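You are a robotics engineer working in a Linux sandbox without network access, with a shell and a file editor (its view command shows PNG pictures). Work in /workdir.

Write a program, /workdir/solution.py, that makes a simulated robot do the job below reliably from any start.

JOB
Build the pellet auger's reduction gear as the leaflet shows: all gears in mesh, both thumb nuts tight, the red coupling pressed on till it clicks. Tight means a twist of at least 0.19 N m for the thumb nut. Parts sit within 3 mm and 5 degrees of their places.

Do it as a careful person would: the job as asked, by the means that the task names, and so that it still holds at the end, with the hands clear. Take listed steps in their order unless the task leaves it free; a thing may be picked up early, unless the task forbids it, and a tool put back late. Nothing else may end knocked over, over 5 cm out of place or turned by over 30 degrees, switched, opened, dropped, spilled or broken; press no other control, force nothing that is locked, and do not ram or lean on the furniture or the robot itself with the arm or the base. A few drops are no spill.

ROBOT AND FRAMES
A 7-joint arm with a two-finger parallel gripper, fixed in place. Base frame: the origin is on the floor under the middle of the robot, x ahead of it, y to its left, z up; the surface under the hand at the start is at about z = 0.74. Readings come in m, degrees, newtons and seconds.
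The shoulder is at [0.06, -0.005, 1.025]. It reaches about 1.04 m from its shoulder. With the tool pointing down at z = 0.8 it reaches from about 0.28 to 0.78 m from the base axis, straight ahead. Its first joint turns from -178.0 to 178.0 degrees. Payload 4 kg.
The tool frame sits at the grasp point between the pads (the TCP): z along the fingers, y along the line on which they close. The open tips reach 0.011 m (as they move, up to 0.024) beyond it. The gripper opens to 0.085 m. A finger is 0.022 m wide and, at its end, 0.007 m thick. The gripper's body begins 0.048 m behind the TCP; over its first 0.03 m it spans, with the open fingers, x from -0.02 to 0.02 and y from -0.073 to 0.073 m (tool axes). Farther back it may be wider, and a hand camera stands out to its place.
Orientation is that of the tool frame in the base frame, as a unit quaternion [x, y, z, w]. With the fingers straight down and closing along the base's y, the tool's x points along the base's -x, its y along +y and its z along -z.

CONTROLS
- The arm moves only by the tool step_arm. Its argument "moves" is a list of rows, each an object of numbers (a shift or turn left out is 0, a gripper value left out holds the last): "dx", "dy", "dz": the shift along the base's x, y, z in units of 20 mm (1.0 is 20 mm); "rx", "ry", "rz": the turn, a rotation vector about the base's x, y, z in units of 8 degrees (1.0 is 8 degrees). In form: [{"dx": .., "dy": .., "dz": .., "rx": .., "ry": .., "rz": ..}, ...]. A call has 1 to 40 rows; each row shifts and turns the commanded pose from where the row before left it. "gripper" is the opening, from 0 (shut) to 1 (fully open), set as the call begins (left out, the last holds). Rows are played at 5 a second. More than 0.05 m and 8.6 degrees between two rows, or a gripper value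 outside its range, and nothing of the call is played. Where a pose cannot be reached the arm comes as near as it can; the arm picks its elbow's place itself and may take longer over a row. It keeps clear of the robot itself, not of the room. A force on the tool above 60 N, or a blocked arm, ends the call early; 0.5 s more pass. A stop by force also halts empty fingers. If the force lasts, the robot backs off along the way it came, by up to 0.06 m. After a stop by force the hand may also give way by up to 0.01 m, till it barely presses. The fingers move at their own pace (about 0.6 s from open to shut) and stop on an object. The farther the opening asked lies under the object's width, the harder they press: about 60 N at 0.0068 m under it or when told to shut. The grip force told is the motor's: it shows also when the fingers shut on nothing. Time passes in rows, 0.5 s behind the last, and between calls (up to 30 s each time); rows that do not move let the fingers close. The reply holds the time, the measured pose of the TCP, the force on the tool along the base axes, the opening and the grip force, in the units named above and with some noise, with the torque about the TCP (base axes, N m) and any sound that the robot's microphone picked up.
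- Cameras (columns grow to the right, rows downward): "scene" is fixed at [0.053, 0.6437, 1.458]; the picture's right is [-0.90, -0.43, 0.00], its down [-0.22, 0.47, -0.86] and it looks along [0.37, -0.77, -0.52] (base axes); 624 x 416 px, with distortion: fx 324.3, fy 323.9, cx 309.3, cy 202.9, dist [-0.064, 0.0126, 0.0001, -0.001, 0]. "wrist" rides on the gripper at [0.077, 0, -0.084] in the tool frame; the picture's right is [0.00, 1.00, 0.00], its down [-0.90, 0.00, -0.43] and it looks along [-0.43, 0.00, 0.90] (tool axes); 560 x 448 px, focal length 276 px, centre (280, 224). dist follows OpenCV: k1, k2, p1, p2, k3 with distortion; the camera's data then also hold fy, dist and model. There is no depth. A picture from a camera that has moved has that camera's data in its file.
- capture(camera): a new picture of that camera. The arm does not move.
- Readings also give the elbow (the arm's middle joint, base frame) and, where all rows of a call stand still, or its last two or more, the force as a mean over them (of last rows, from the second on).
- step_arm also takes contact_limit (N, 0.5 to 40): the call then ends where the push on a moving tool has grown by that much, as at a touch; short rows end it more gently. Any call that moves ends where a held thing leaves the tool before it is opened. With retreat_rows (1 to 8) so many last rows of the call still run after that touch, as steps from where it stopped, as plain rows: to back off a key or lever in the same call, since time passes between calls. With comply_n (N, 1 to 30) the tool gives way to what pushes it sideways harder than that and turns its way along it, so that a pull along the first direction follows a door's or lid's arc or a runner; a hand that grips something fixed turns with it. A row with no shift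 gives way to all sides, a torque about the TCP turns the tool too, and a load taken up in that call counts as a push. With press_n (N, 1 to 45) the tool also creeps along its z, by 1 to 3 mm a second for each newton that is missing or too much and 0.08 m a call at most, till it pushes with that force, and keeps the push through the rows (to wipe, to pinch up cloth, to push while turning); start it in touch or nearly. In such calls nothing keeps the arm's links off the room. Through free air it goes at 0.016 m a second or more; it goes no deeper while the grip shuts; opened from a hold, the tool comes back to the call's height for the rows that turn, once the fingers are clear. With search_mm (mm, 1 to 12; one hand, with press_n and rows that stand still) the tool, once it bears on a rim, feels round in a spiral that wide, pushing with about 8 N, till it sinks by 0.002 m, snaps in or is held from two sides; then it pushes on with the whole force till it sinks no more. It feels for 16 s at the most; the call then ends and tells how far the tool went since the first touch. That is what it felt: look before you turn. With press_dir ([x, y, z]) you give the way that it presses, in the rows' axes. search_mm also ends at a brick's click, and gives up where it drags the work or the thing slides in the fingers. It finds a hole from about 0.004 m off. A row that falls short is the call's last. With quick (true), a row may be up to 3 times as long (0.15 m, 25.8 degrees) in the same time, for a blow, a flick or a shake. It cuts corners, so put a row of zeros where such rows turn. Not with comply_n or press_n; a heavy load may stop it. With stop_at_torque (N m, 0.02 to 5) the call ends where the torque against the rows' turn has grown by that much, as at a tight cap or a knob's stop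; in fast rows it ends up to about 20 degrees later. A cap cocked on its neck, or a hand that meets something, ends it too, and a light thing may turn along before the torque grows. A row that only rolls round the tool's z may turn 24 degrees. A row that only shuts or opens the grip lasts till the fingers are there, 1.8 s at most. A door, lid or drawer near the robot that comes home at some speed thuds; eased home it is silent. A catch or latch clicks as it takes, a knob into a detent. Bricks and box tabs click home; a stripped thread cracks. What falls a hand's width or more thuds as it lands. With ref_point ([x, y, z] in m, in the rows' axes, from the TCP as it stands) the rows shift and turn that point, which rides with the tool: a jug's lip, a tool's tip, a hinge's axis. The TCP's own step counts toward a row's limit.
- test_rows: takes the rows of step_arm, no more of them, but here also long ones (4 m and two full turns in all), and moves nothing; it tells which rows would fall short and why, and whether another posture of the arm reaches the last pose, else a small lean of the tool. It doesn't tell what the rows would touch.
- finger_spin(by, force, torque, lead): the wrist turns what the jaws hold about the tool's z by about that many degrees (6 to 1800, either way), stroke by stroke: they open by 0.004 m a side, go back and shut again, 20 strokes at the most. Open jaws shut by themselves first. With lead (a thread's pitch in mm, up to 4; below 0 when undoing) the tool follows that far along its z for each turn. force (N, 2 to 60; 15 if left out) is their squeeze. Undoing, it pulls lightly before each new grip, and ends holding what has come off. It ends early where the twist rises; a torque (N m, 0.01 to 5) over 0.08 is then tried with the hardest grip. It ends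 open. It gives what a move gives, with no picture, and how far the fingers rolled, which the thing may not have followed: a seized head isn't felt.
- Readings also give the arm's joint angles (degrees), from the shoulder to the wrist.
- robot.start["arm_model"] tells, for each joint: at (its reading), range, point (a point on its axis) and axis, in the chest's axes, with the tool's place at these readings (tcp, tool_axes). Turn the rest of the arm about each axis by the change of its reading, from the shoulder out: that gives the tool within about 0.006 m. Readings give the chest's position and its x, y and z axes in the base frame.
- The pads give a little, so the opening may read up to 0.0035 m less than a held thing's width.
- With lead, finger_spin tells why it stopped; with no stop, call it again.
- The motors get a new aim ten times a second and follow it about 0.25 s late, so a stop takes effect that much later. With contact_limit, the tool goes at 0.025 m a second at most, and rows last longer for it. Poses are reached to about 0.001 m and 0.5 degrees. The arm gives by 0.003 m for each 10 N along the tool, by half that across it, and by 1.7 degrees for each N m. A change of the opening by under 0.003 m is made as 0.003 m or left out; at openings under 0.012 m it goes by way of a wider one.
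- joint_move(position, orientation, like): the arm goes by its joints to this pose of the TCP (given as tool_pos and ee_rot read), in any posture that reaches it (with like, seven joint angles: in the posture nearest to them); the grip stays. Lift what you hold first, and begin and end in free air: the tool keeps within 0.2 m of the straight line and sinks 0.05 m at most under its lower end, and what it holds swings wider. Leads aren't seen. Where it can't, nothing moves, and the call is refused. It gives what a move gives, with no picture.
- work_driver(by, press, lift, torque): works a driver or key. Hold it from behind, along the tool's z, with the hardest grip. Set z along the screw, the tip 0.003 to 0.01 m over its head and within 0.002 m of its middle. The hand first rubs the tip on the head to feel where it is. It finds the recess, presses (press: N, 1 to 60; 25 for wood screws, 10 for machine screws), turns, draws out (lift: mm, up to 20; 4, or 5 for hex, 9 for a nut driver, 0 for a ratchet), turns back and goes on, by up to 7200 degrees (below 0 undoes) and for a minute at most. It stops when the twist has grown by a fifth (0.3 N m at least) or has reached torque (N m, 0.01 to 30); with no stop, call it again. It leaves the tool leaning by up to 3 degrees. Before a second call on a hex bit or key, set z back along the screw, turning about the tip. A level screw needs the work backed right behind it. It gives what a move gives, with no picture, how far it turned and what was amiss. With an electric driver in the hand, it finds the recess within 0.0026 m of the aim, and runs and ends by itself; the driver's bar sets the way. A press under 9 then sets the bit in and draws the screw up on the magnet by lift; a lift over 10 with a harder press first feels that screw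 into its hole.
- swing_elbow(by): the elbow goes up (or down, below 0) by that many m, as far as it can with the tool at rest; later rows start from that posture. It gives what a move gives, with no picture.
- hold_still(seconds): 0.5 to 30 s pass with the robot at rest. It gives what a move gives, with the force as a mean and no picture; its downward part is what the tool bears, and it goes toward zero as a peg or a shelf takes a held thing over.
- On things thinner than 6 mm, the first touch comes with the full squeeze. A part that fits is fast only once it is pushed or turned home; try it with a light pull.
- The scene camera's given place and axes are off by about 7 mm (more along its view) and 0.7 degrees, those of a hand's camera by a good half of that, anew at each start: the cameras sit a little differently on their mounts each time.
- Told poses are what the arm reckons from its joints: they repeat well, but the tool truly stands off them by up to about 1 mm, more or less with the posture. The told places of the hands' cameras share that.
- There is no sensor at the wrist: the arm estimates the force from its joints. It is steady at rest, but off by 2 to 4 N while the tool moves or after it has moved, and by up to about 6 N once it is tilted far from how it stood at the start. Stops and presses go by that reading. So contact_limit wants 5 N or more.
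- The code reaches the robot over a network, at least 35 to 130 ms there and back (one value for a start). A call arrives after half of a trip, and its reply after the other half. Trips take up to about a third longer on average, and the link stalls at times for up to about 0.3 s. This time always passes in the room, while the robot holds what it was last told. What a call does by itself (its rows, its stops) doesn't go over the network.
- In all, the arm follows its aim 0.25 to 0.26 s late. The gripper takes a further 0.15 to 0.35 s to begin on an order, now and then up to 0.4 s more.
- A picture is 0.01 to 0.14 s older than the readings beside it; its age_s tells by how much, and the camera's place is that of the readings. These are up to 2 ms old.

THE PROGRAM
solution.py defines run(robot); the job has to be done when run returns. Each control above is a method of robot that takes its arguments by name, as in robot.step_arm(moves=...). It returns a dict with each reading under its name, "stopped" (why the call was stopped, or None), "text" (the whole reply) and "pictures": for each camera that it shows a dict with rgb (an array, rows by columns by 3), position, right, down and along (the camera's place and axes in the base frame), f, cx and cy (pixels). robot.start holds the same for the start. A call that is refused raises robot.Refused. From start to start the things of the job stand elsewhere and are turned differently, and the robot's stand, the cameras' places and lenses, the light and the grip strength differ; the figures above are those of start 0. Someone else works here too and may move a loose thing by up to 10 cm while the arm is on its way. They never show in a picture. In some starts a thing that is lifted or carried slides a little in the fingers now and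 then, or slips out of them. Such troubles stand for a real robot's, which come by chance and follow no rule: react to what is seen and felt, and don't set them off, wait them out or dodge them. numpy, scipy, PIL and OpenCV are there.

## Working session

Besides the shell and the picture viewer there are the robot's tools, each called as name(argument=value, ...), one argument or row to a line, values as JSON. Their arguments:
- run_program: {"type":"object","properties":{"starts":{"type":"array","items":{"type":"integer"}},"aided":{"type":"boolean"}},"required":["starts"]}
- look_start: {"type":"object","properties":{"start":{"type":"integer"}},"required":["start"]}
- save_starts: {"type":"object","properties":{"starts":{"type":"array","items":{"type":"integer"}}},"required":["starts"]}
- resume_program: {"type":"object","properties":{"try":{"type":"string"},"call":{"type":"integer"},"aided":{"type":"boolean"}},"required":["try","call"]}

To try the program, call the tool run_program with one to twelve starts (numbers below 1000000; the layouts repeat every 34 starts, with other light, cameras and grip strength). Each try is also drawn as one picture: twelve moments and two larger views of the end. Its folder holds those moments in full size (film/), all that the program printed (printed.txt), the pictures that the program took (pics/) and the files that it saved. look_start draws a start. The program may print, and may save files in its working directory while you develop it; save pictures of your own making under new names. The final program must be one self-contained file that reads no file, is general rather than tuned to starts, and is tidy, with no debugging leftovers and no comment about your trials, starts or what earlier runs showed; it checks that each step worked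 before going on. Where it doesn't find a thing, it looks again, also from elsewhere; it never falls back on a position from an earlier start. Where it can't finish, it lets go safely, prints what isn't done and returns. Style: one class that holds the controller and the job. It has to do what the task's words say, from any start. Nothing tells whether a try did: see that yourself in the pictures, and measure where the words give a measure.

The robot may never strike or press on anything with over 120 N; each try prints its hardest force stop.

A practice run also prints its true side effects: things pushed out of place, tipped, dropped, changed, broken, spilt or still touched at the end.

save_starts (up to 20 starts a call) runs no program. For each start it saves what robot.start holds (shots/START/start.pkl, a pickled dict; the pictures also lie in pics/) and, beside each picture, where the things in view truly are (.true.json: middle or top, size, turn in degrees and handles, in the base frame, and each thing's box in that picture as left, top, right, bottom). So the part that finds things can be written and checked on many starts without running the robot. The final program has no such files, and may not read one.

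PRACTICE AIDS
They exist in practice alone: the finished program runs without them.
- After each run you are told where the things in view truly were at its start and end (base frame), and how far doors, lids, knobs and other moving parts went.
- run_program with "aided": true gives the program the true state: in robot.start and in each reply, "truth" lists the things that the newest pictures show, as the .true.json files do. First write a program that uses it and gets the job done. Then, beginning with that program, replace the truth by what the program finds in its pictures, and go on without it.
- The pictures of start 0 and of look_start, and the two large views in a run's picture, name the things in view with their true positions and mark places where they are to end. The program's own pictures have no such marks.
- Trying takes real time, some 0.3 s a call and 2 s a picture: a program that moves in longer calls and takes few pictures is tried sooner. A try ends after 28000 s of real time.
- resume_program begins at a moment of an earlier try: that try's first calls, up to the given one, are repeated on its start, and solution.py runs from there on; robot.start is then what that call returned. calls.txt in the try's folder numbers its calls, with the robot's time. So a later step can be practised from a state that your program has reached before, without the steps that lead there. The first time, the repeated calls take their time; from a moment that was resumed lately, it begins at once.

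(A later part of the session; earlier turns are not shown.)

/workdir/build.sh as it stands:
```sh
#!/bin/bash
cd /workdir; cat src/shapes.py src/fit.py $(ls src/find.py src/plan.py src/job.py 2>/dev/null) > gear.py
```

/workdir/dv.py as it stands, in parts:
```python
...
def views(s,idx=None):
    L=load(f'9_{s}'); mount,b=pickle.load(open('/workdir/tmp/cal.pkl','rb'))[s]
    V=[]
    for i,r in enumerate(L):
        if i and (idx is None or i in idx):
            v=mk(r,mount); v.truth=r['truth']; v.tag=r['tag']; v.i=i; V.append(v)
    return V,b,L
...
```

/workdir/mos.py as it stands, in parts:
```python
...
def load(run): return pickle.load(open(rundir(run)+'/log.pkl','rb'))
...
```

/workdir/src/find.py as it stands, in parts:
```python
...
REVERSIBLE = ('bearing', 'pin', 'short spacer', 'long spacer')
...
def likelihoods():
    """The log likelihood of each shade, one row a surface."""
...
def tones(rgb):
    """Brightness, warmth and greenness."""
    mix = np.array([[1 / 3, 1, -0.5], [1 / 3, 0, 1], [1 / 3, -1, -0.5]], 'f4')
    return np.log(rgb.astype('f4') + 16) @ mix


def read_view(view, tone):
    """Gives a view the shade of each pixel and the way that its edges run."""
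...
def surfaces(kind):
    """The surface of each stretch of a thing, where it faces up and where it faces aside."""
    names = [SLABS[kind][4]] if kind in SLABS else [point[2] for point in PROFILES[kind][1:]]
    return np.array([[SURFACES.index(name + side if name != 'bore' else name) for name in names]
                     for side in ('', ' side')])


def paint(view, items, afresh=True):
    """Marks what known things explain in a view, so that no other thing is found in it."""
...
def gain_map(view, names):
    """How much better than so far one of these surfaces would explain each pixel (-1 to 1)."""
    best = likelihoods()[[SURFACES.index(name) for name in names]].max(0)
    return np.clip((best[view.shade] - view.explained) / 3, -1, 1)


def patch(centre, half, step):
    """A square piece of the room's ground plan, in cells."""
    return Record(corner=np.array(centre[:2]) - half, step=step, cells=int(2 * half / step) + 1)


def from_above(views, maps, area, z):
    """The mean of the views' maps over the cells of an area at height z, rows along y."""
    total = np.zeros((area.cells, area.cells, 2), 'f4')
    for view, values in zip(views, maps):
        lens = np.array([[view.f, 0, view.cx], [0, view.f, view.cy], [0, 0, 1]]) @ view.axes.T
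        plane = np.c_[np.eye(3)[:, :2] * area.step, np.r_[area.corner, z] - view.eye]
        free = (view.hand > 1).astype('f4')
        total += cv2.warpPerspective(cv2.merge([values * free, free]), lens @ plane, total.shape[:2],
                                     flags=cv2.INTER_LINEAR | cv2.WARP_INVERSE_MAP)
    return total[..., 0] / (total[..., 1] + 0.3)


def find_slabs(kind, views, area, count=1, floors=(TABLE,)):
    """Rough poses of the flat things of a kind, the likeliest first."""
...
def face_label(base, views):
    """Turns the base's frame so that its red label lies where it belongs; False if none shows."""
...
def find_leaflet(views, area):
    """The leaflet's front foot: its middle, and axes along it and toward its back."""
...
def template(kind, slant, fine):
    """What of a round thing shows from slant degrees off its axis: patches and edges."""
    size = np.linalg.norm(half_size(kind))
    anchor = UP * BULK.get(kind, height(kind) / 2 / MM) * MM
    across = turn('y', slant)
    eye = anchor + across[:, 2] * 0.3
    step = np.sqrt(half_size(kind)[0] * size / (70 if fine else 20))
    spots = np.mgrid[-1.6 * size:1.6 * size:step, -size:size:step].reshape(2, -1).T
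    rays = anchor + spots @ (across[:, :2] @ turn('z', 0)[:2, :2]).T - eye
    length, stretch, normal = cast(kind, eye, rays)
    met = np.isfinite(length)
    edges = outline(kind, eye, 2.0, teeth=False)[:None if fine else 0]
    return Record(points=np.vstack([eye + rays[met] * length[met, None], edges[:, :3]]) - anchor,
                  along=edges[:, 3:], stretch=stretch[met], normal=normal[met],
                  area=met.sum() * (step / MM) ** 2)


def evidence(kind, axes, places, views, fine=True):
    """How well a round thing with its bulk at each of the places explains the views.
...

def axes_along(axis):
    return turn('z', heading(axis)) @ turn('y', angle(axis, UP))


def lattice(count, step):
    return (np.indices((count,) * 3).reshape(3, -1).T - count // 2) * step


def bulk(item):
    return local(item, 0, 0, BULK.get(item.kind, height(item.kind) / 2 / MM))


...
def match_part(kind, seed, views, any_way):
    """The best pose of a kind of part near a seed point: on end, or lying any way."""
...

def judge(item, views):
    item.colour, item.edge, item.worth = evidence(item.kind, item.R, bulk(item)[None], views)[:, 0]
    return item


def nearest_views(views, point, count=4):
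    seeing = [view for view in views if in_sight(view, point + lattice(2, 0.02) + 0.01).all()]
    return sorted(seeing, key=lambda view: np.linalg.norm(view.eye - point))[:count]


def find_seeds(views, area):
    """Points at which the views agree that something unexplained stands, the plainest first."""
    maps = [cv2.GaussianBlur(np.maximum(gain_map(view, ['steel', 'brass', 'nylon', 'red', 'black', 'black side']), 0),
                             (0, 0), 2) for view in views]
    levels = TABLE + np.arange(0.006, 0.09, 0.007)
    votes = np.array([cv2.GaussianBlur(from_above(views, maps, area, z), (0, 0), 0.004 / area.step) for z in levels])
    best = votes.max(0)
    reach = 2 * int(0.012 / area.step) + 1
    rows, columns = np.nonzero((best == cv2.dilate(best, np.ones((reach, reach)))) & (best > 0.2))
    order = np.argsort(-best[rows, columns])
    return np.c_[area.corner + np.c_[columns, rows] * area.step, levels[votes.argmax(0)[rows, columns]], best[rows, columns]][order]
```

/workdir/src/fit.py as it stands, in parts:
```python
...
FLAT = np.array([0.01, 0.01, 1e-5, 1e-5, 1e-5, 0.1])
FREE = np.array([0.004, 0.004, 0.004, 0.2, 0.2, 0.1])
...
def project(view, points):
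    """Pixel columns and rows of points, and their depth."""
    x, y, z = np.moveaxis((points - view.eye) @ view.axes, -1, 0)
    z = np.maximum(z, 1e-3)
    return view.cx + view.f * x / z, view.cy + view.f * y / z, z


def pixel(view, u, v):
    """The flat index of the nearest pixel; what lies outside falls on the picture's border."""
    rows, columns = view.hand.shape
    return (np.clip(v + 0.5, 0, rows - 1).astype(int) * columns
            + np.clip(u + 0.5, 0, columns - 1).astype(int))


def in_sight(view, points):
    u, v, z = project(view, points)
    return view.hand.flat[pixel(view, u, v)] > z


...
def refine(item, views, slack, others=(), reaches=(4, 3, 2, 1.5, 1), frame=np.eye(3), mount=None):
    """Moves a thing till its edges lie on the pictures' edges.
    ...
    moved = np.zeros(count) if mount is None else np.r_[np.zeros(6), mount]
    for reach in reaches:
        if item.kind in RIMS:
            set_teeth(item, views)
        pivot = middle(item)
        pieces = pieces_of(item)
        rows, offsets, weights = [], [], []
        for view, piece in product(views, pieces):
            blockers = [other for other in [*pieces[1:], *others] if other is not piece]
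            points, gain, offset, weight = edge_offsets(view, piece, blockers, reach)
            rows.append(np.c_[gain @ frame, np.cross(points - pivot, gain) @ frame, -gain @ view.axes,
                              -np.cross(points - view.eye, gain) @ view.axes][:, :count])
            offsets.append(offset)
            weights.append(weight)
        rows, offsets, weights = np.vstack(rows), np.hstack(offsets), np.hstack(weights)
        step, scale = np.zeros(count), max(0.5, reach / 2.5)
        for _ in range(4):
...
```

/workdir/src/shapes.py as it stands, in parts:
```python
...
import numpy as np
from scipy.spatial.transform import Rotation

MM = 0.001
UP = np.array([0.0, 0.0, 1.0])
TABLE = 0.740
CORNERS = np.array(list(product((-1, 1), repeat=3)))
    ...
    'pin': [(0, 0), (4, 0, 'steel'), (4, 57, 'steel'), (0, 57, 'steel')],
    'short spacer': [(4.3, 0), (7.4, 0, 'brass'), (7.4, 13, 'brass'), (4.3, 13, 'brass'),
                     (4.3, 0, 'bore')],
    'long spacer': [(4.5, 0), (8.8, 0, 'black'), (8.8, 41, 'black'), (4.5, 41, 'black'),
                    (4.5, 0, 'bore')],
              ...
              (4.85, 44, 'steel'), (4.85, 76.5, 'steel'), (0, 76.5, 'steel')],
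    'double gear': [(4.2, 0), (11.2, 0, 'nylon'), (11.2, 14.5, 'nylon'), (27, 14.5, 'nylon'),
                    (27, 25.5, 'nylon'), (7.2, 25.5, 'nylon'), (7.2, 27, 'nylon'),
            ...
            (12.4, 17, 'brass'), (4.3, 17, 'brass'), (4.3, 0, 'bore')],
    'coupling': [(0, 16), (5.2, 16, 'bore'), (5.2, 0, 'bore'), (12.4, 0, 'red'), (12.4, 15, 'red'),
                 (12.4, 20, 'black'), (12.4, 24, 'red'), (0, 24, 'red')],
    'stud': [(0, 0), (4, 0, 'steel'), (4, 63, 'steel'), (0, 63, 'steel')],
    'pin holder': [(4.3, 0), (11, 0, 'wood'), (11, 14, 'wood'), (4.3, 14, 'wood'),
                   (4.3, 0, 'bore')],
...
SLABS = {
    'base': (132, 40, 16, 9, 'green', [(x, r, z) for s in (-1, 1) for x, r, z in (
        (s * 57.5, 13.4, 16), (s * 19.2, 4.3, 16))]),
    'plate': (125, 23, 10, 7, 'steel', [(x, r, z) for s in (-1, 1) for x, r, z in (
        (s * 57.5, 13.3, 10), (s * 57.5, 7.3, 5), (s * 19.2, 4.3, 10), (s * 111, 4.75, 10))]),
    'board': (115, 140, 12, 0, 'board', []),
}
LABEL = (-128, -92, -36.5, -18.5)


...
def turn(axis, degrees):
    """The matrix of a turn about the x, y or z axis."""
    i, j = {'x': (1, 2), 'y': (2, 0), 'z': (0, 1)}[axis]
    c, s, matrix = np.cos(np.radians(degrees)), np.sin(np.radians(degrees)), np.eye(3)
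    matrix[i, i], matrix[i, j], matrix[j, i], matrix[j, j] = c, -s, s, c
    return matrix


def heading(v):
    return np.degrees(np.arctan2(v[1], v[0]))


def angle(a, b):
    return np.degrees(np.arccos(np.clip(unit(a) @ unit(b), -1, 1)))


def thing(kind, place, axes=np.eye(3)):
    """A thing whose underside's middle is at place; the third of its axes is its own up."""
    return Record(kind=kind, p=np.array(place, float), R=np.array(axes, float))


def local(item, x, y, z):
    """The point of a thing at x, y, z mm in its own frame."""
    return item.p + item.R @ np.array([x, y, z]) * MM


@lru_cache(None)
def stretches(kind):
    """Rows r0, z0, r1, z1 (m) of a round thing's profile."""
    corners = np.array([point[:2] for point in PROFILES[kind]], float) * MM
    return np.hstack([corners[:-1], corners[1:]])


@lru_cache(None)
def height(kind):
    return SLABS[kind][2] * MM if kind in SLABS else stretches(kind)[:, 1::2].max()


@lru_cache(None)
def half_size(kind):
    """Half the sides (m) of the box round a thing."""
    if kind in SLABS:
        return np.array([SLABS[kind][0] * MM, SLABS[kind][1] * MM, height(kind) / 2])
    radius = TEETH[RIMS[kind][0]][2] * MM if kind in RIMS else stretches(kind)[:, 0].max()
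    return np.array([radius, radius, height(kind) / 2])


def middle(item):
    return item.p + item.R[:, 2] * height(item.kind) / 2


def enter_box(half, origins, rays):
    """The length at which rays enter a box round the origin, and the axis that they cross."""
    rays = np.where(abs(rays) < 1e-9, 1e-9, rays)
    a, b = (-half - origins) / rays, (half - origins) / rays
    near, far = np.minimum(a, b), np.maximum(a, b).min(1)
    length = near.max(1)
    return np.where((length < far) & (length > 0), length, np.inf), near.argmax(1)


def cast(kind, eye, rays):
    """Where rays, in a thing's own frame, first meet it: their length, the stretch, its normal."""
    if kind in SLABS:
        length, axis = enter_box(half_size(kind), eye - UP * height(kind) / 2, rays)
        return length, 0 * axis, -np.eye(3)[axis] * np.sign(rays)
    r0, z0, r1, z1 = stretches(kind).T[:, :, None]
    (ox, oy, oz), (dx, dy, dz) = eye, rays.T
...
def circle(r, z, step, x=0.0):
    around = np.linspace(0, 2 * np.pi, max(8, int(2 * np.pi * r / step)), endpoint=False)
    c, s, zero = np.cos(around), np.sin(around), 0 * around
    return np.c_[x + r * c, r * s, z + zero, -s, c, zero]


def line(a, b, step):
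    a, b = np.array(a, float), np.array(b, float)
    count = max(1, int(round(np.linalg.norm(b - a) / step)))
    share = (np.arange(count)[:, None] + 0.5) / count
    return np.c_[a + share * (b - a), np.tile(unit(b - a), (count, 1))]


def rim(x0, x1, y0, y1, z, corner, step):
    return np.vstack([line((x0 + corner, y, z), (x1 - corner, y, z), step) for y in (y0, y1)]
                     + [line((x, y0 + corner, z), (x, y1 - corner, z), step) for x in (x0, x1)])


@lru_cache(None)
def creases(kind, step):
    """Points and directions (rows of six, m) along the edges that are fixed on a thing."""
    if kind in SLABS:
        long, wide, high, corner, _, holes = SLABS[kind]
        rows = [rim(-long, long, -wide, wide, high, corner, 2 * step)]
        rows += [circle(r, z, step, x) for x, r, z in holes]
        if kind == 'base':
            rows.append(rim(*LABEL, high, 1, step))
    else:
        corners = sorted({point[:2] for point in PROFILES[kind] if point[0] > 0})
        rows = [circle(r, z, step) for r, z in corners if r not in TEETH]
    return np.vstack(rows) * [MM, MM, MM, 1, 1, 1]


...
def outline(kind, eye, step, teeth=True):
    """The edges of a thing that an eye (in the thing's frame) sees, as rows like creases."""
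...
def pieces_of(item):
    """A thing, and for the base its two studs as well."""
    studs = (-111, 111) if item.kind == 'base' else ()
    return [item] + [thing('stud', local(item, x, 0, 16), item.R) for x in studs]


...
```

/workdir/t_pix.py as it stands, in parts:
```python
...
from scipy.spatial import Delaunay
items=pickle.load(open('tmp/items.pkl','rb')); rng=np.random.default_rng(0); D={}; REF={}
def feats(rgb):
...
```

```bash
cd /workdir; python3 - <<'E'
s=open('src/shapes.py').read()
s=s.replace("""    'board': (115, 140, 12, 0, 'board', []),
}
LABEL = (-128, -92, -36.5, -18.5)
""","""    'label': (18, 9, 0.2, 1, 'red', []),
    'board': (115, 140, 12, 0, 'board', []),
}
""")
s=s.replace("""def rim(x0, x1, y0, y1, z, corner, step):
    return np.vstack([line((x0 + corner, y, z), (x1 - corner, y, z), step) for y in (y0, y1)]
                     + [line((x, y0 + corner, z), (x, y1 - corner, z), step) for x in (x0, x1)])


""","")
s=s.replace("""        long, wide, high, corner, _, holes = SLABS[kind]
        rows = [rim(-long, long, -wide, wide, high, corner, 2 * step)]
        rows += [circle(r, z, step, x) for x, r, z in holes]
        if kind == 'base':
            rows.append(rim(*LABEL, high, 1, step))
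""","""        x, y, z, corner, _, holes = SLABS[kind]
        rows = [line((corner - x, side, z), (x - corner, side, z), 2 * step) for side in (-y, y)]
        rows += [line((end, corner - y, z), (end, y - corner, z), 2 * step) for end in (-x, x)]
        rows += [circle(r, level, step, place) for place, r, level in holes]
""")
s=s.replace("""    \"\"\"A thing, and for the base its two studs as well.\"\"\"
    studs = (-111, 111) if item.kind == 'base' else ()
    return [item] + [thing('stud', local(item, x, 0, 16), item.R) for x in studs]
""","""    \"\"\"A thing, and for the base its label and two studs as well.\"\"\"
    fixed = (('label', -110, -27.5), ('stud', -111, 0), ('stud', 111, 0)) * (item.kind == 'base')
    return [item] + [thing(kind, local(item, x, y, 16), item.R) for kind, x, y in fixed]
""")
open('src/shapes.py','w').write(s)
s=open('src/fit.py').read()
s=s.replace("[*pieces[1:], *others]","[*pieces[2:], *others]")
open('src/fit.py','w').write(s)
s=open('src/find.py').read()
s=s.replace('''def patch(centre, half, step):
    """A square piece of the room's ground plan, in cells."""
    return Record(corner=np.array(centre[:2]) - half, step=step, cells=int(2 * half / step) + 1)
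''','''def patch(centre, half, step, leaflet=None):
    """A square piece of the ground plan in cells, less the robot's stand and the leaflet."""
    corner, cells = np.array(centre[:2]) - half, int(2 * half / step) + 1
    places = corner + np.indices((cells, cells)).T * step
    free = np.linalg.norm(places, axis=2) > 0.22
    if leaflet:
        along, back = np.moveaxis((places - leaflet.p[:2]) @ leaflet.R[:2, :2], 2, 0)
        free &= (back < -0.004) | (abs(along) > leaflet.length / 2 + 0.01 + back / 2)
    return Record(corner=corner, step=step, cells=cells, free=free)
''').replace("return total[..., 0] / (total[..., 1] + 0.3)","return area.free * total[..., 0] / (total[..., 1] + 0.3)")
s=s.replace("(across[:, :2] @ turn('z', 0)[:2, :2]).T","across[:, :2].T")
a=s.index("def judge(item")
s=s[:a]+'''def judge(item, views):
    """Sets how well a round thing, where it is taken to be, explains the views."""
    item.colour, item.edge, item.worth = evidence(item.kind, item.R, bulk(item)[None], views)[:, 0]
    item.quality = item.colour + item.edge + item.match
    return item


def locate(kind, seed, views, any_way, others=()):
    """The fitted and judged pose of a kind of part near a seed point."""
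    item = match_part(kind, seed, views, any_way)
    others = [other for other in others if np.linalg.norm(middle(other) - seed) < 0.15]
    return judge(refine(item, views, FREE, others, reaches=(3, 2, 1.5, 1)), views)


def nearest_views(views, point, count=4):
    seeing = [view for view in views if in_sight(view, point + CORNERS * 0.008).all()]
    return sorted(seeing, key=lambda view: np.linalg.norm(view.eye - point))[:count]


def find_seeds(views, area):
    """Points at which the views agree that something unexplained stands, the plainest first."""
    names = ['steel', 'brass', 'nylon', 'red', 'black', 'black side']
    maps = [cv2.GaussianBlur(np.maximum(gain_map(view, names), 0), (0, 0), 2) for view in views]
    levels = TABLE + np.arange(0.006, 0.09, 0.007)
    votes = np.array([cv2.GaussianBlur(from_above(views, maps, area, z), (0, 0), 0.004 / area.step)
                      for z in levels])
    best, reach = votes.max(0), 2 * int(0.012 / area.step) + 1
    rows, columns = np.nonzero((best == cv2.dilate(best, np.ones((reach, reach)))) & (best > 0.25))
    seeds = np.c_[area.corner + np.c_[columns, rows] * area.step, levels[votes.argmax(0)[rows, columns]]]
    seeds = seeds[np.argsort(-best[rows, columns])][:150]
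    return [seed for seed in seeds if len(nearest_views(views, seed)) > 1]


def find_parts(wanted, views, area, known):
    """Looks for the wanted kinds of round parts: first for those on end, then for the rest."""
    wanted, found = list(wanted), []
    for any_way, tries, least in ((False, 40, 1.45), (False, 15, 1.45), (True, 8, 1.0), (True, 8, 1.0)):
        if not wanted:
            break
        guesses = []
        for seed in find_seeds(views, area)[:tries]:
            near = nearest_views(views, seed)
            rough = [(evidence(kind, np.eye(3), seed + lattice(3, 0.006), near, False)[0].max(), kind)
                     for kind in sorted(set(wanted))]
            guesses += [(locate(kind, seed, near, any_way, known + found), near)
                        for colour, kind in rough if colour > 0.1 - 0.3 * any_way]
        for item, near in sorted(guesses, key=lambda guess: -guess[0].worth):
            if item.kind in wanted and judge(item, near).quality > least and item.edge > 0.12:
                wanted.remove(item.kind)
                found.append(item)
                for view in views:
                    paint(view, [item], afresh=False)
    return found


def find_fixtures(board, views):
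    """The pegs and holders on a board, and the pin that stands in a holder."""
    found = []
    for x, y in product((-78, 0, 78), (-95, 0, 95)):
        place = local(board, x, y, 12)
        near = nearest_views(views, place)
        best = thing('peg', place)
        if x and near:
            kind = 'shaft holder' if y else 'pin holder'
            places = bulk(thing(kind, place)) + lattice(9, 0.002) * [1, 1, 0]
            _, edge, _ = evidence(kind, np.eye(3), places[::9], near)
            if edge.max() > 0.3:
                best = refine(thing(kind, [*places[::9][edge.argmax(), :2], place[2]]), near, FLAT / 4)
        found.append(best)
    return found
'''
open('src/find.py','w').write(s)
E
./build.sh; cat > t_find.py <<'E'
from dv import *
import sys
items=pickle.load(open('tmp/items.pkl','rb'))
WANT=['bearing']*4+['short spacer','long spacer','double gear','nut']*2+['wheel','pinion','coupling']
for s in map(int,sys.argv[1].split(',')):
    V,b,L=views(s,range(1,13)); T=items[s]; t0=time.time()
    tone=np.median([np.median(tones(v.rgb[:250:4,::4]).reshape(-1,3),0) for v in V],0)
    for v in V: read_view(v,tone)
    known=[]
    def err(it): 
        o=min((t for t in T if t.kind==it.kind),key=lambda t:np.linalg.norm(middle(t)-middle(it)),default=None)
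        if o is None: return '?'
        a=angle(it.R[:,2],o.R[:,2]); a=min(a,180-a) if it.kind in REVERSIBLE else a
        return '%.1fmm %.0fdeg'%(np.linalg.norm(middle(it)-middle(o))*1e3,a)
    lf=find_leaflet(V,patch([.4,.15],.85,.005)); print('START',s,'leaflet',lf and (lf.p,round(heading(lf.R[:,1])),round(lf.length,3)))
    area=patch([.4,.15],.85,.005,lf)
    for kind,n in(('base',1),('board',2),('plate',1)):
        for it in find_slabs(kind,V,area,n):
            if kind=='base': print('label',face_label(it,V),end=' ')
            refine(it,nearest_views(V,it.p,8),FLAT if kind!='plate' else FREE*[2,2,1,1,.2,1],reaches=(8,6,4,3,2,1.5,1)); print(kind,err(it),'%.2f'%it.match,end=' | '); known.append(it)
            for v in V: paint(v,[it],False)
    fx=[f for bd in known if bd.kind=='board' for f in find_fixtures(bd,V)]
    print('\n',[(f.kind,err(f)) for f in fx if f.kind!='peg'])
    fx+=[thing('pin',f.p) for f in fx if f.kind=='pin holder']
    for v in V: paint(v,fx,False)
    F=find_parts(WANT,V,patch([.4,.15],.85,.003,lf),known+fx)
    for i in F: print('   %-12s tilt %3.0f c %.2f e %.2f m %.2f q %.2f w %4.0f  %s'%(i.kind,angle(i.R[:,2],UP),i.colour,i.edge,i.match,i.quality,i.worth,err(i)))
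    w=list(WANT); [w.remove(i.kind) for i in F]; print('   MISSING',w,'%.1fs'%(time.time()-t0))
E
export OMP_NUM_THREADS=1 OPENBLAS_NUM_THREADS=1; python3 t_find.py 0,3,5,9,12 > tmp/o1 & python3 t_find.py 16,21,24,28,33 > tmp/o2; wait; cat tmp/o1 tmp/o2
```

```text
START 0 leaflet (array([ 0.72, -0.02,  0.74]), -1, np.float64(0.415))
label True base 0.2mm 0deg 0.71 | board 0.1mm 0deg 0.89 | board 0.1mm 0deg 0.80 | plate 0.6mm 3deg 0.55 | 
 [('shaft holder', '0.7mm 0deg'), ('pin holder', '1.3mm 0deg'), ('shaft holder', '0.2mm 0deg'), ('pin holder', '0.5mm 0deg')]
   double gear  tilt   2 c 0.87 e 0.33 m 0.59 q 1.79 w 1919  0.8mm 2deg
   wheel        tilt   0 c 0.63 e 0.29 m 0.73 q 1.64 w 1606  0.7mm 0deg
   coupling     tilt   0 c 0.92 e 0.83 m 0.63 q 2.37 w  966  0.3mm 0deg
   bearing      tilt   0 c 0.94 e 0.74 m 0.68 q 2.35 w  958  0.8mm 0deg
   bearing      tilt   2 c 0.91 e 0.78 m 0.74 q 2.43 w  957  1.3mm 2deg
   bearing      tilt   1 c 0.93 e 0.60 m 0.68 q 2.21 w  848  0.6mm 1deg
   long spacer  tilt   1 c 0.83 e 0.78 m 0.64 q 2.24 w  700  1.0mm 1deg
   long spacer  tilt   1 c 0.79 e 0.79 m 0.63 q 2.21 w  697  0.9mm 1deg
   pinion       tilt   0 c 0.78 e 0.58 m 0.60 q 1.96 w  638  0.5mm 0deg
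   double gear  tilt 160 c 0.85 e 0.17 m 0.29 q 1.31 w 1982  500.4mm 160deg
   bearing      tilt  19 c 0.95 e 0.14 m 0.28 q 1.37 w  469  319.1mm 55deg
   nut          tilt  24 c 0.61 e 0.28 m 0.36 q 1.24 w  384  209.0mm 24deg
   MISSING ['short spacer', 'short spacer', 'nut'] 12.8s
START 3 leaflet (array([0.5 , 0.56, 0.74]), 45, np.float64(0.41))
label True base 0.1mm 0deg 0.64 | board 0.1mm 0deg 0.81 | board 0.2mm 0deg 0.82 | plate 0.7mm 4deg 0.50 | 
 [('shaft holder', '0.1mm 0deg'), ('pin holder', '1.5mm 0deg'), ('shaft holder', '0.5mm 0deg'), ('pin holder', '1.5mm 0deg')]
   wheel        tilt   1 c 0.90 e 0.54 m 0.69 q 2.13 w 2319  0.9mm 1deg
   double gear  tilt   1 c 0.96 e 0.36 m 0.59 q 1.91 w 2201  1.4mm 1deg
   double gear  tilt   2 c 0.93 e 0.33 m 0.59 q 1.85 w 2188  0.3mm 2deg
   coupling     tilt   6 c 0.85 e 0.69 m 0.57 q 2.11 w  891  ?
   bearing      tilt   4 c 0.88 e 0.66 m 0.61 q 2.15 w  860  0.3mm 4deg
   bearing      tilt   7 c 0.79 e 0.39 m 0.53 q 1.71 w  598  0.8mm 7deg
   pinion       tilt 179 c 0.73 e 0.45 m 0.39 q 1.57 w  575  5.9mm 179deg
   long spacer  tilt  56 c 0.97 e 0.17 m 0.14 q 1.29 w  744  512.9mm 56deg
   long spacer  tilt  49 c 0.97 e 0.15 m 0.17 q 1.29 w  717  465.3mm 49deg
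   bearing      tilt  26 c 0.97 e 0.19 m 0.14 q 1.30 w  495  290.6mm 26deg
   bearing      tilt  33 c 0.90 e 0.18 m 0.18 q 1.27 w  484  270.1mm 33deg
   MISSING ['short spacer', 'nut', 'short spacer', 'nut'] 18.2s
START 5 leaflet (array([0.59, 0.52, 0.74]), 42, np.float64(0.411))
label True base 1.1mm 0deg 0.60 | board 0.2mm 0deg 0.75 | board 0.4mm 0deg 0.75 | plate 0.8mm 0deg 0.57 | 
 [('shaft holder', '0.6mm 0deg'), ('pin holder', '0.6mm 0deg'), ('shaft holder', '0.9mm 0deg'), ('pin holder', '0.3mm 0deg')]
   double gear  tilt   1 c 0.86 e 0.27 m 0.58 q 1.71 w 2031  0.3mm 1deg
   bearing      tilt   1 c 0.87 e 0.85 m 0.81 q 2.53 w 1020  0.6mm 1deg
   coupling     tilt   2 c 0.84 e 0.79 m 0.60 q 2.23 w  952  ?
   bearing      tilt   3 c 0.86 e 0.77 m 0.70 q 2.33 w  938  0.9mm 3deg
   long spacer  tilt   1 c 0.82 e 0.86 m 0.72 q 2.40 w  816  1.7mm 1deg
   long spacer  tilt   1 c 0.81 e 0.73 m 0.63 q 2.18 w  642  0.8mm 1deg
   pinion       tilt   1 c 0.70 e 0.64 m 0.63 q 1.97 w  601  0.4mm 1deg
   bearing      tilt   2 c 0.98 e 0.15 m 0.41 q 1.55 w  472  550.6mm 50deg
   bearing      tilt   2 c 0.96 e 0.17 m 0.44 q 1.57 w  476  519.1mm 46deg
   double gear  tilt 153 c 0.89 e 0.14 m 0.24 q 1.26 w 2053  353.1mm 153deg
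   wheel        tilt  20 c 0.74 e 0.40 m 0.69 q 1.83 w 1872  1.1mm 1deg
   nut          tilt  24 c 0.70 e 0.15 m 0.21 q 1.06 w  367  ?
   MISSING ['short spacer', 'short spacer', 'nut'] 14.5s
START 9 leaflet (array([0.55, 0.55, 0.74]), 47, np.float64(0.389))
label True base 0.0mm 0deg 0.74 | board 0.2mm 0deg 0.78 | board 2.8mm 0deg 0.81 | plate 0.7mm 1deg 0.70 | 
 [('shaft holder', '0.3mm 0deg'), ('pin holder', '0.4mm 0deg'), ('shaft holder', '0.9mm 0deg'), ('pin holder', '1.4mm 0deg')]
   double gear  tilt   1 c 0.95 e 0.25 m 0.69 q 1.90 w 2253  0.2mm 1deg
   double gear  tilt   0 c 0.96 e 0.27 m 0.69 q 1.92 w 2198  0.3mm 0deg
   bearing      tilt   2 c 0.92 e 0.87 m 0.80 q 2.60 w 1026  0.4mm 2deg
   bearing      tilt   1 c 0.92 e 0.75 m 0.71 q 2.38 w  942  0.2mm 1deg
   coupling     tilt   3 c 0.83 e 0.65 m 0.67 q 2.15 w  915  0.5mm 3deg
   bearing      tilt   2 c 0.92 e 0.59 m 0.75 q 2.26 w  825  0.3mm 2deg
   bearing      tilt   0 c 0.80 e 0.59 m 0.74 q 2.13 w  775  0.7mm 0deg
   nut          tilt   3 c 0.91 e 0.77 m 0.74 q 2.42 w  767  0.4mm 3deg
   long spacer  tilt   1 c 0.79 e 0.83 m 0.75 q 2.36 w  745  1.2mm 1deg
   long spacer  tilt   0 c 0.87 e 0.90 m 0.80 q 2.56 w  695  0.5mm 0deg
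   pinion       tilt   1 c 0.77 e 0.60 m 0.66 q 2.03 w  589  1.8mm 1deg
   short spacer tilt  49 c 0.67 e 0.14 m 0.25 q 1.06 w  149  284.5mm 49deg
   MISSING ['short spacer', 'nut', 'wheel'] 14.1s
START 12 leaflet (array([0.7 , 0.03, 0.74]), 8, np.float64(0.414))
label True base 0.1mm 0deg 0.78 | board 0.0mm 0deg 0.82 | board 0.2mm 0deg 0.78 | plate 0.4mm 1deg 0.83 | 
 [('shaft holder', '0.5mm 0deg'), ('pin holder', '0.2mm 0deg'), ('shaft holder', '0.2mm 0deg'), ('pin holder', '1.1mm 0deg')]
   double gear  tilt   1 c 0.88 e 0.28 m 0.73 q 1.89 w 2085  0.4mm 1deg
   coupling     tilt   2 c 0.86 e 0.83 m 0.72 q 2.41 w 1004  ?
   bearing      tilt   1 c 0.82 e 0.83 m 0.83 q 2.48 w  956  0.3mm 1deg
   bearing      tilt   2 c 0.69 e 0.80 m 0.80 q 2.29 w  891  0.2mm 2deg
   bearing      tilt   1 c 0.68 e 0.76 m 0.80 q 2.25 w  864  0.5mm 1deg
   bearing      tilt   2 c 0.79 e 0.69 m 0.75 q 2.23 w  850  0.2mm 2deg
   long spacer  tilt   0 c 0.90 e 0.87 m 0.82 q 2.60 w  778  0.6mm 0deg
   long spacer  tilt   0 c 0.93 e 0.85 m 0.84 q 2.62 w  696  0.7mm 0deg
   pinion       tilt   0 c 0.68 e 0.61 m 0.63 q 1.92 w  549  1.3mm 0deg
   nut          tilt  48 c 0.79 e 0.25 m 0.40 q 1.43 w  480  313.7mm 48deg
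   wheel        tilt  89 c 0.29 e 0.31 m 0.46 q 1.06 w  477  858.6mm 43deg
   double gear  tilt  43 c 0.80 e 0.26 m 0.55 q 1.61 w 1143  1.1mm 1deg
   MISSING ['short spacer', 'short spacer', 'nut'] 14.2s
START 16 leaflet (array([0.64, 0.46, 0.74]), 44, np.float64(0.364))
label True base 0.1mm 0deg 0.65 | board 0.1mm 0deg 0.81 | board 0.0mm 0deg 0.73 | plate 0.2mm 2deg 0.55 | 
 [('shaft holder', '0.5mm 0deg'), ('pin holder', '2.0mm 0deg'), ('shaft holder', '0.2mm 0deg'), ('pin holder', '0.2mm 0deg')]
   double gear  tilt   1 c 0.98 e 0.30 m 0.53 q 1.81 w 2246  0.3mm 1deg
   wheel        tilt   0 c 0.81 e 0.60 m 0.63 q 2.05 w 2215  2.0mm 0deg
   bearing      tilt   4 c 0.83 e 0.59 m 0.57 q 1.98 w  775  4.7mm 4deg
   bearing      tilt   3 c 0.81 e 0.57 m 0.56 q 1.94 w  764  1.6mm 3deg
   bearing      tilt   7 c 0.78 e 0.41 m 0.55 q 1.74 w  609  2.9mm 7deg
   double gear  tilt 169 c 0.96 e 0.22 m 0.44 q 1.61 w 2263  7.9mm 169deg
   long spacer  tilt  89 c 0.88 e 0.60 m 0.58 q 2.07 w  896  1.0mm 1deg
   pinion       tilt  76 c 0.79 e 0.14 m 0.19 q 1.12 w  831  655.3mm 76deg
   long spacer  tilt  54 c 0.89 e 0.19 m 0.22 q 1.30 w  683  223.1mm 54deg
   bearing      tilt  38 c 0.95 e 0.23 m 0.19 q 1.37 w  464  427.8mm 38deg
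   MISSING ['short spacer', 'nut', 'short spacer', 'nut', 'coupling'] 23.0s
START 21 leaflet (array([0.6 , 0.58, 0.74]), 44, np.float64(0.41))
label True base 0.1mm 0deg 0.71 | board 0.1mm 0deg 0.82 | board 0.1mm 0deg 0.83 | plate 0.4mm 1deg 0.61 | 
 [('shaft holder', '0.2mm 0deg'), ('pin holder', '0.5mm 0deg'), ('shaft holder', '0.1mm 0deg'), ('pin holder', '1.1mm 0deg')]
   wheel        tilt   0 c 0.89 e 0.54 m 0.75 q 2.18 w 2293  0.3mm 0deg
   double gear  tilt   1 c 0.86 e 0.25 m 0.69 q 1.79 w 1963  0.5mm 1deg
   bearing      tilt   4 c 0.90 e 0.87 m 0.72 q 2.50 w 1029  2.9mm 4deg
   bearing      tilt   1 c 0.89 e 0.83 m 0.75 q 2.46 w 1019  0.7mm 1deg
   bearing      tilt   1 c 0.92 e 0.62 m 0.72 q 2.26 w  850  0.2mm 1deg
   bearing      tilt   1 c 0.75 e 0.65 m 0.69 q 2.09 w  798  0.4mm 1deg
   nut          tilt   3 c 0.90 e 0.79 m 0.67 q 2.36 w  769  0.5mm 3deg
   long spacer  tilt   1 c 0.87 e 0.85 m 0.69 q 2.41 w  731  0.3mm 1deg
   long spacer  tilt   1 c 0.80 e 0.82 m 0.70 q 2.32 w  692  0.7mm 1deg
   pinion       tilt   1 c 0.77 e 0.59 m 0.63 q 1.99 w  570  0.8mm 1deg
   nut          tilt  32 c 0.62 e 0.16 m 0.23 q 1.01 w  330  352.1mm 32deg
   short spacer tilt 113 c 0.58 e 0.32 m 0.32 q 1.22 w  182  189.4mm 67deg
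   MISSING ['short spacer', 'double gear', 'coupling'] 15.1s
START 24 leaflet (array([ 0.73, -0.2 ,  0.74]), 3, np.float64(0.405))
label True base 0.1mm 0deg 0.67 | board 0.0mm 0deg 0.83 | board 0.2mm 0deg 0.79 | plate 2.1mm 14deg 0.31 | 
 [('shaft holder', '0.4mm 0deg'), ('pin holder', '0.9mm 0deg'), ('shaft holder', '0.4mm 0deg'), ('pin holder', '0.9mm 0deg')]
   double gear  tilt   2 c 0.98 e 0.18 m 0.54 q 1.70 w 2167  0.6mm 2deg
   double gear  tilt   3 c 0.93 e 0.29 m 0.51 q 1.73 w 2142  0.8mm 3deg
   wheel        tilt   1 c 0.79 e 0.48 m 0.66 q 1.93 w 2050  0.8mm 1deg
   bearing      tilt   2 c 0.86 e 0.78 m 0.64 q 2.28 w  958  2.0mm 2deg
   bearing      tilt   3 c 0.87 e 0.79 m 0.66 q 2.31 w  956  1.9mm 3deg
   bearing      tilt   4 c 0.88 e 0.70 m 0.64 q 2.22 w  900  2.7mm 4deg
   long spacer  tilt   1 c 0.80 e 0.80 m 0.54 q 2.14 w  700  0.8mm 1deg
   long spacer  tilt   1 c 0.85 e 0.78 m 0.54 q 2.17 w  693  0.8mm 1deg
   pinion       tilt   1 c 0.83 e 0.47 m 0.57 q 1.87 w  624  0.5mm 1deg
   bearing      tilt  25 c 0.87 e 0.24 m 0.30 q 1.40 w  511  137.0mm 25deg
   MISSING ['short spacer', 'nut', 'short spacer', 'nut', 'coupling'] 13.1s
START 28 leaflet (array([0.62, 0.56, 0.74]), 50, np.float64(0.412))
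label True base 0.2mm 0deg 0.71 | board 0.1mm 0deg 0.80 | board 0.1mm 0deg 0.80 | plate 0.9mm 4deg 0.60 | 
 [('shaft holder', '0.2mm 0deg'), ('pin holder', '0.3mm 0deg'), ('shaft holder', '0.3mm 0deg'), ('pin holder', '0.4mm 0deg')]
   double gear  tilt   1 c 0.95 e 0.24 m 0.60 q 1.78 w 2256  0.2mm 1deg
   double gear  tilt   1 c 0.91 e 0.27 m 0.67 q 1.85 w 2124  0.5mm 1deg
   bearing      tilt   2 c 0.96 e 0.71 m 0.68 q 2.36 w  958  0.6mm 2deg
   coupling     tilt   2 c 0.88 e 0.81 m 0.59 q 2.29 w  947  ?
   pinion       tilt   1 c 0.87 e 0.54 m 0.59 q 2.00 w  610  0.2mm 1deg
   long spacer  tilt  55 c 0.92 e 0.13 m 0.20 q 1.26 w  682  386.1mm 55deg
   bearing      tilt  15 c 0.98 e 0.18 m 0.19 q 1.35 w  507  288.9mm 15deg
   nut          tilt  51 c 0.63 e 0.15 m 0.22 q 1.00 w  355  ?
   long spacer  tilt  57 c 0.96 e 0.24 m 0.21 q 1.41 w  769  407.1mm 57deg
   bearing      tilt  51 c 0.92 e 0.17 m 0.38 q 1.47 w  486  171.2mm 51deg
   bearing      tilt  17 c 0.93 e 0.13 m 0.22 q 1.29 w  458  175.9mm 17deg
   short spacer tilt 113 c 0.55 e 0.62 m 0.53 q 1.70 w  278  111.3mm 67deg
   MISSING ['short spacer', 'nut', 'wheel'] 19.2s
START 33 leaflet (array([0.55, 0.59, 0.74]), 40, np.float64(0.373))
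label True base 0.1mm 0deg 0.71 | board 0.2mm 0deg 0.82 | board 0.1mm 0deg 0.79 | plate 0.3mm 1deg 0.64 | 
 [('shaft holder', '0.2mm 0deg'), ('pin holder', '0.3mm 0deg'), ('shaft holder', '0.0mm 0deg'), ('pin holder', '0.6mm 0deg')]
   double gear  tilt   1 c 0.94 e 0.24 m 0.61 q 1.79 w 2185  0.2mm 1deg
   double gear  tilt   0 c 0.89 e 0.29 m 0.55 q 1.73 w 2109  0.6mm 0deg
   coupling     tilt   1 c 0.82 e 0.66 m 0.64 q 2.12 w  896  ?
   bearing      tilt   1 c 0.92 e 0.65 m 0.79 q 2.36 w  877  0.9mm 1deg
   bearing      tilt   1 c 0.90 e 0.60 m 0.74 q 2.25 w  839  0.1mm 1deg
   wheel        tilt  20 c 0.79 e 0.56 m 0.80 q 2.15 w 2111  0.6mm 1deg
   pinion       tilt  95 c 0.95 e 0.17 m 0.19 q 1.31 w  981  184.9mm 95deg
   long spacer  tilt  53 c 0.96 e 0.18 m 0.21 q 1.35 w  722  479.0mm 53deg
   long spacer  tilt  62 c 0.57 e 0.27 m 0.29 q 1.13 w  480  313.6mm 62deg
   bearing      tilt  21 c 0.86 e 0.12 m 0.25 q 1.23 w  401  174.2mm 21deg
   bearing      tilt  23 c 0.92 e 0.18 m 0.19 q 1.29 w  473  71.1mm 48deg
   MISSING ['short spacer', 'nut', 'short spacer', 'nut'] 17.5s
```

```bash
cd /workdir; python3 - <<'E'
s=open('src/shapes.py').read()
s=s.replace("from scipy.spatial.transform","from scipy import ndimage\nfrom scipy.spatial.transform")
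open('src/shapes.py','w').write(s)
s=open('src/find.py').read()
a=s.index("@lru_cache(None)\ndef template"); b=s.index("def axes_along")
s=s[:a]+'''@lru_cache(None)
def template(kind, slant, fine):
    """What of a round thing shows from slant degrees off its axis, about its bulk.

    Its points are patches on it, patches just beside it, and, if fine, points on its edges.
    """
    size, anchor = np.linalg.norm(half_size(kind)), bulk(thing(kind, [0, 0, 0]))
    across = turn('y', slant)
    eye = anchor + across[:, 2] * 0.3
    step = np.sqrt(half_size(kind)[0] * size / (60 if fine else 16))
    spots = np.moveaxis(np.mgrid[-1.8 * size:1.8 * size:step, -1.5 * size:1.5 * size:step], 0, 2)
    rays = anchor + spots.reshape(-1, 2) @ across[:, :2].T - eye
    length, stretch, normal = cast(kind, eye, rays)
    met = np.isfinite(length)
    away, nearest = ndimage.distance_transform_edt(
        ~ndimage.binary_fill_holes(met.reshape(spots.shape[:2])), step, return_indices=True)
    beside = np.flatnonzero(abs(away.ravel() - 0.0045) < 0.7 * step)
    nearest = np.ravel_multi_index(nearest, away.shape).ravel()[beside]
    edges = outline(kind, eye, 2.0, teeth=False)[:None if fine else 0]
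    points = np.vstack([eye + rays[met] * length[met, None], eye + rays[beside], edges[:, :3]])
    return Record(points=points - anchor, stretch=stretch[met], normal=normal[met], along=edges[:, 3:],
                  beside=surfaces(kind)[0, stretch[nearest]], area=met.sum() * (step / MM) ** 2)


def evidence(kind, axes, places, views, fine=True):
    """How well a round thing with its bulk at each of the places explains the views.

    Gives three rows: the mean gain of its patches, that of its edges, and its gain in all.
    """
    centre, total, weight = places.mean(0), np.zeros((3, len(places))), 1e-9
    for view in views:
        eye = (view.eye - centre) @ axes
        shape = template(kind, int(round(angle(eye, UP) / 4) * 4), fine)
        facing = axes @ turn('z', heading(eye))
        first = np.array(project(view, centre))
        spots = np.array(project(view, centre + shape.points @ facing.T), 'f4')
        u, v, z = spots[:, None] + (np.array(project(view, places)).T - first).T.astype('f4')[..., None]
        index = pixel(view, u, v)
        shown = view.depth.ravel()[index] > z - 0.003
        surface = np.r_[surfaces(kind)[1 * (shape.normal @ facing[2] < 0.6), shape.stretch], shape.beside]
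        on, n = len(shape.stretch), len(surface)
        gain = likelihoods()[surface, view.shade.ravel()[index[:, :n]]] - view.explained.ravel()[index[:, :n]]
        gain = np.clip(gain / 3, -1, 1)
        colour = (gain * shown[:, :n])[:, :on].mean(1) - 0.8 * np.maximum(gain[:, on:], 0).mean(1)
        edge = np.zeros(len(places))
        if fine:
            u, v, _ = project(view, centre + (shape.points[n:] + shape.along * MM) @ facing.T)
            run = np.exp(-2j * np.arctan2(v - spots[1, n:], u - spots[0, n:])).astype('c8')
            edge = (-(view.edges.ravel()[index[:, n:]] * run).real * shown[:, n:]).mean(1)
        total += np.array([colour, edge, colour * shape.area + 6 * (edge - 0.15) * len(shape.along)]) / first[2]
        weight += 1 / first[2]
    return total / weight


'''+s[b:]
a=s.index("def find_seeds"); b=s.index("def find_fixtures")
s=s[:a]+'''def find_seeds(views, area):
    """Points at which the views agree that something small and unexplained stands."""
    names = ['steel', 'brass', 'nylon', 'red', 'black', 'black side']
    maps = [cv2.GaussianBlur(np.maximum(gain_map(view, names), 0), (0, 0), 2) for view in views]
    levels = TABLE + np.arange(0.006, 0.09, 0.007)
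    votes = np.array([cv2.GaussianBlur(from_above(views, maps, area, z), (0, 0), 0.003 / area.step)
                      for z in levels])
    best, reach, wide = votes.max(0), 2 * int(0.012 / area.step) + 1, 2 * int(0.06 / area.step) + 1
    best = cv2.GaussianBlur(best, (0, 0), 0.002 / area.step) - cv2.blur(votes[1], (wide, wide))
    rows, columns = np.nonzero((best == cv2.dilate(best, np.ones((reach, reach)))) & (best > 0.2))
    seeds = np.c_[area.corner + np.c_[columns, rows] * area.step, levels[votes.argmax(0)[rows, columns]]]
    return [seed for seed in seeds[np.argsort(-best[rows, columns])] if len(nearest_views(views, seed)) > 1][:120]


def find_parts(wanted, views, area, known):
    """Looks for the wanted kinds of round parts: first for those on end, then for the rest."""
    wanted, found = list(wanted), []
    for any_way, least in ((False, 1.55), (False, 1.55), (True, 1.15), (True, 1.0)):
        seeds = [(seed, nearest_views(views, seed)) for seed in find_seeds(views, area)] if wanted else []
        guesses = []
        for kind in sorted(set(wanted)):
            ways = [np.eye(3)] + [axes_along(turn('z', a) @ [1, 0, 0.4]) for a in range(0, 360 * any_way, 90)]
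            rough = [max(evidence(kind, axes, seed + lattice(4, 0.005) + 0.0025, near, False)[0].max()
                         for axes in ways) for seed, near in seeds]
            for k in np.argsort(rough)[::-1][:wanted.count(kind) + 3]:
                if rough[k] > 0.05:
                    guesses.append((locate(kind, *seeds[k], any_way, known + found), seeds[k][1]))
        for item, near in sorted(guesses, key=lambda guess: -guess[0].worth):
            if item.kind in wanted and judge(item, near).quality > least and item.match > 0.3:
                wanted.remove(item.kind)
                found.append(item)
                for view in views:
                    paint(view, [item], afresh=False)
    return found


'''+s[b:]
open('src/find.py','w').write(s)
E
./build.sh; export OMP_NUM_THREADS=1 OPENBLAS_NUM_THREADS=1; python3 t_find.py 0,3,5,9,12 > tmp/o1 & python3 t_find.py 16,21,24,28,33 > tmp/o2; wait; cat tmp/o1 tmp/o2 | grep -v "holder\|^label" | awk '{ if ($0 ~ /START|MISSING/) print; else { for(i=1;i<=NF;i++) if($i=="q") q=$(i+1); if (q<1.75 || $0 !~ / [0-2]\.[0-9]mm [0-5]deg/) print } }'
```

```text
START 0 leaflet (array([ 0.72, -0.02,  0.74]), -1, np.float64(0.415))
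   wheel        tilt   0 c 0.57 e 0.29 m 0.72 q 1.58 w 1472  0.7mm 0deg
   bearing      tilt  54 c 0.63 e 0.38 m 0.53 q 1.54 w  480  1.2mm 3deg
   MISSING ['double gear', 'double gear'] 9.0s
START 3 leaflet (array([0.5 , 0.56, 0.74]), 45, np.float64(0.41))
   coupling     tilt   5 c 0.85 e 0.67 m 0.57 q 2.10 w  883  ?
   nut          tilt   8 c 0.86 e 0.82 m 0.64 q 2.32 w  738  ?
   nut          tilt   4 c 0.89 e 0.76 m 0.52 q 2.17 w  731  ?
   bearing      tilt   7 c 0.78 e 0.39 m 0.53 q 1.70 w  600  0.8mm 7deg
   pinion       tilt 179 c 0.75 e 0.49 m 0.37 q 1.62 w  593  4.2mm 179deg
   short spacer tilt   9 c 0.73 e 0.78 m 0.54 q 2.04 w  354  1.7mm 9deg
   bearing      tilt   9 c 0.73 e 0.25 m 0.48 q 1.46 w  468  1.4mm 9deg
   bearing      tilt  48 c 0.71 e 0.18 m 0.47 q 1.36 w  346  3.8mm 5deg
   short spacer tilt  85 c 0.77 e 0.31 m 0.51 q 1.59 w  227  1.6mm 4deg
   MISSING [] 6.9s
START 5 leaflet (array([0.59, 0.52, 0.74]), 42, np.float64(0.411))
   double gear  tilt   1 c 0.73 e 0.27 m 0.58 q 1.58 w 1737  0.4mm 1deg
   coupling     tilt   2 c 0.85 e 0.79 m 0.60 q 2.24 w  967  ?
   nut          tilt   3 c 0.86 e 0.66 m 0.66 q 2.18 w  679  ?
   nut          tilt   4 c 0.84 e 0.64 m 0.63 q 2.11 w  670  ?
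   wheel        tilt  20 c 0.60 e 0.40 m 0.68 q 1.69 w 1543  0.9mm 1deg
   bearing      tilt  45 c 0.55 e 0.43 m 0.61 q 1.59 w  508  2.0mm 4deg
   bearing      tilt  61 c 0.49 e 0.47 m 0.61 q 1.57 w  390  2.1mm 13deg
   MISSING ['double gear'] 9.7s
START 9 leaflet (array([0.55, 0.55, 0.74]), 47, np.float64(0.389))
   double gear  tilt 180 c 0.85 e 0.15 m 0.73 q 1.73 w 1941  12.7mm 180deg
   short spacer tilt   7 c 0.83 e 0.82 m 0.68 q 2.33 w  375  0.9mm 7deg
   MISSING ['wheel'] 7.5s
START 12 leaflet (array([0.7 , 0.03, 0.74]), 8, np.float64(0.414))
   coupling     tilt   2 c 0.84 e 0.83 m 0.72 q 2.39 w  985  ?
   double gear  tilt  36 c 0.75 e 0.20 m 0.48 q 1.43 w 1215  1.5mm 7deg
   MISSING ['wheel'] 8.6s
START 16 leaflet (array([0.64, 0.46, 0.74]), 44, np.float64(0.364))
   double gear  tilt   1 c 0.88 e 0.30 m 0.53 q 1.72 w 2047  0.3mm 1deg
   nut          tilt   7 c 0.86 e 0.85 m 0.65 q 2.35 w  750  1.3mm 7deg
   bearing      tilt   7 c 0.77 e 0.41 m 0.55 q 1.73 w  617  2.9mm 7deg
   bearing      tilt   4 c 0.68 e 0.42 m 0.52 q 1.63 w  584  2.5mm 4deg
   double gear  tilt  10 c 0.75 e 0.26 m 0.40 q 1.41 w 1744  3.2mm 10deg
   MISSING [] 7.6s
START 21 leaflet (array([0.6 , 0.58, 0.74]), 44, np.float64(0.41))
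   short spacer tilt   9 c 0.53 e 0.67 m 0.60 q 1.80 w  285  0.9mm 9deg
   MISSING ['double gear'] 8.5s
START 24 leaflet (array([ 0.73, -0.2 ,  0.74]), 3, np.float64(0.405))
   double gear  tilt   2 c 0.90 e 0.18 m 0.54 q 1.62 w 1998  0.6mm 2deg
   coupling     tilt   7 c 0.85 e 0.71 m 0.65 q 2.21 w  952  ?
   nut          tilt   6 c 0.86 e 0.79 m 0.65 q 2.31 w  761  ?
   nut          tilt   7 c 0.82 e 0.78 m 0.62 q 2.22 w  699  ?
   double gear  tilt 178 c 0.70 e 0.14 m 0.55 q 1.40 w 1573  13.5mm 178deg
   bearing      tilt  59 c 0.38 e 0.73 m 0.60 q 1.70 w  556  133.7mm 59deg
   MISSING [] 6.7s
START 28 leaflet (array([0.62, 0.56, 0.74]), 50, np.float64(0.412))
   double gear  tilt   1 c 0.85 e 0.24 m 0.60 q 1.68 w 2026  0.2mm 1deg
   coupling     tilt   2 c 0.89 e 0.81 m 0.59 q 2.29 w  945  ?
   nut          tilt   3 c 0.75 e 0.63 m 0.71 q 2.09 w  617  ?
   nut          tilt  61 c 0.78 e 0.30 m 0.61 q 1.69 w  419  ?
   double gear  tilt 162 c 0.49 e 0.20 m 0.35 q 1.03 w 1085  4.5mm 162deg
   MISSING ['bearing'] 10.8s
START 33 leaflet (array([0.55, 0.59, 0.74]), 40, np.float64(0.373))
   double gear  tilt   1 c 0.84 e 0.24 m 0.60 q 1.69 w 1957  0.2mm 1deg
   double gear  tilt 180 c 0.80 e 0.19 m 0.61 q 1.60 w 1874  12.5mm 180deg
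   coupling     tilt   1 c 0.82 e 0.66 m 0.64 q 2.13 w  889  ?
   nut          tilt   2 c 0.84 e 0.68 m 0.71 q 2.23 w  698  ?
   nut          tilt   2 c 0.74 e 0.72 m 0.70 q 2.16 w  660  ?
   bearing      tilt  39 c 0.53 e 0.64 m 0.55 q 1.72 w  568  668.5mm 39deg
   short spacer tilt  91 c 0.63 e 0.24 m 0.69 q 1.56 w  175  1.6mm 1deg
   MISSING [] 8.5s
```

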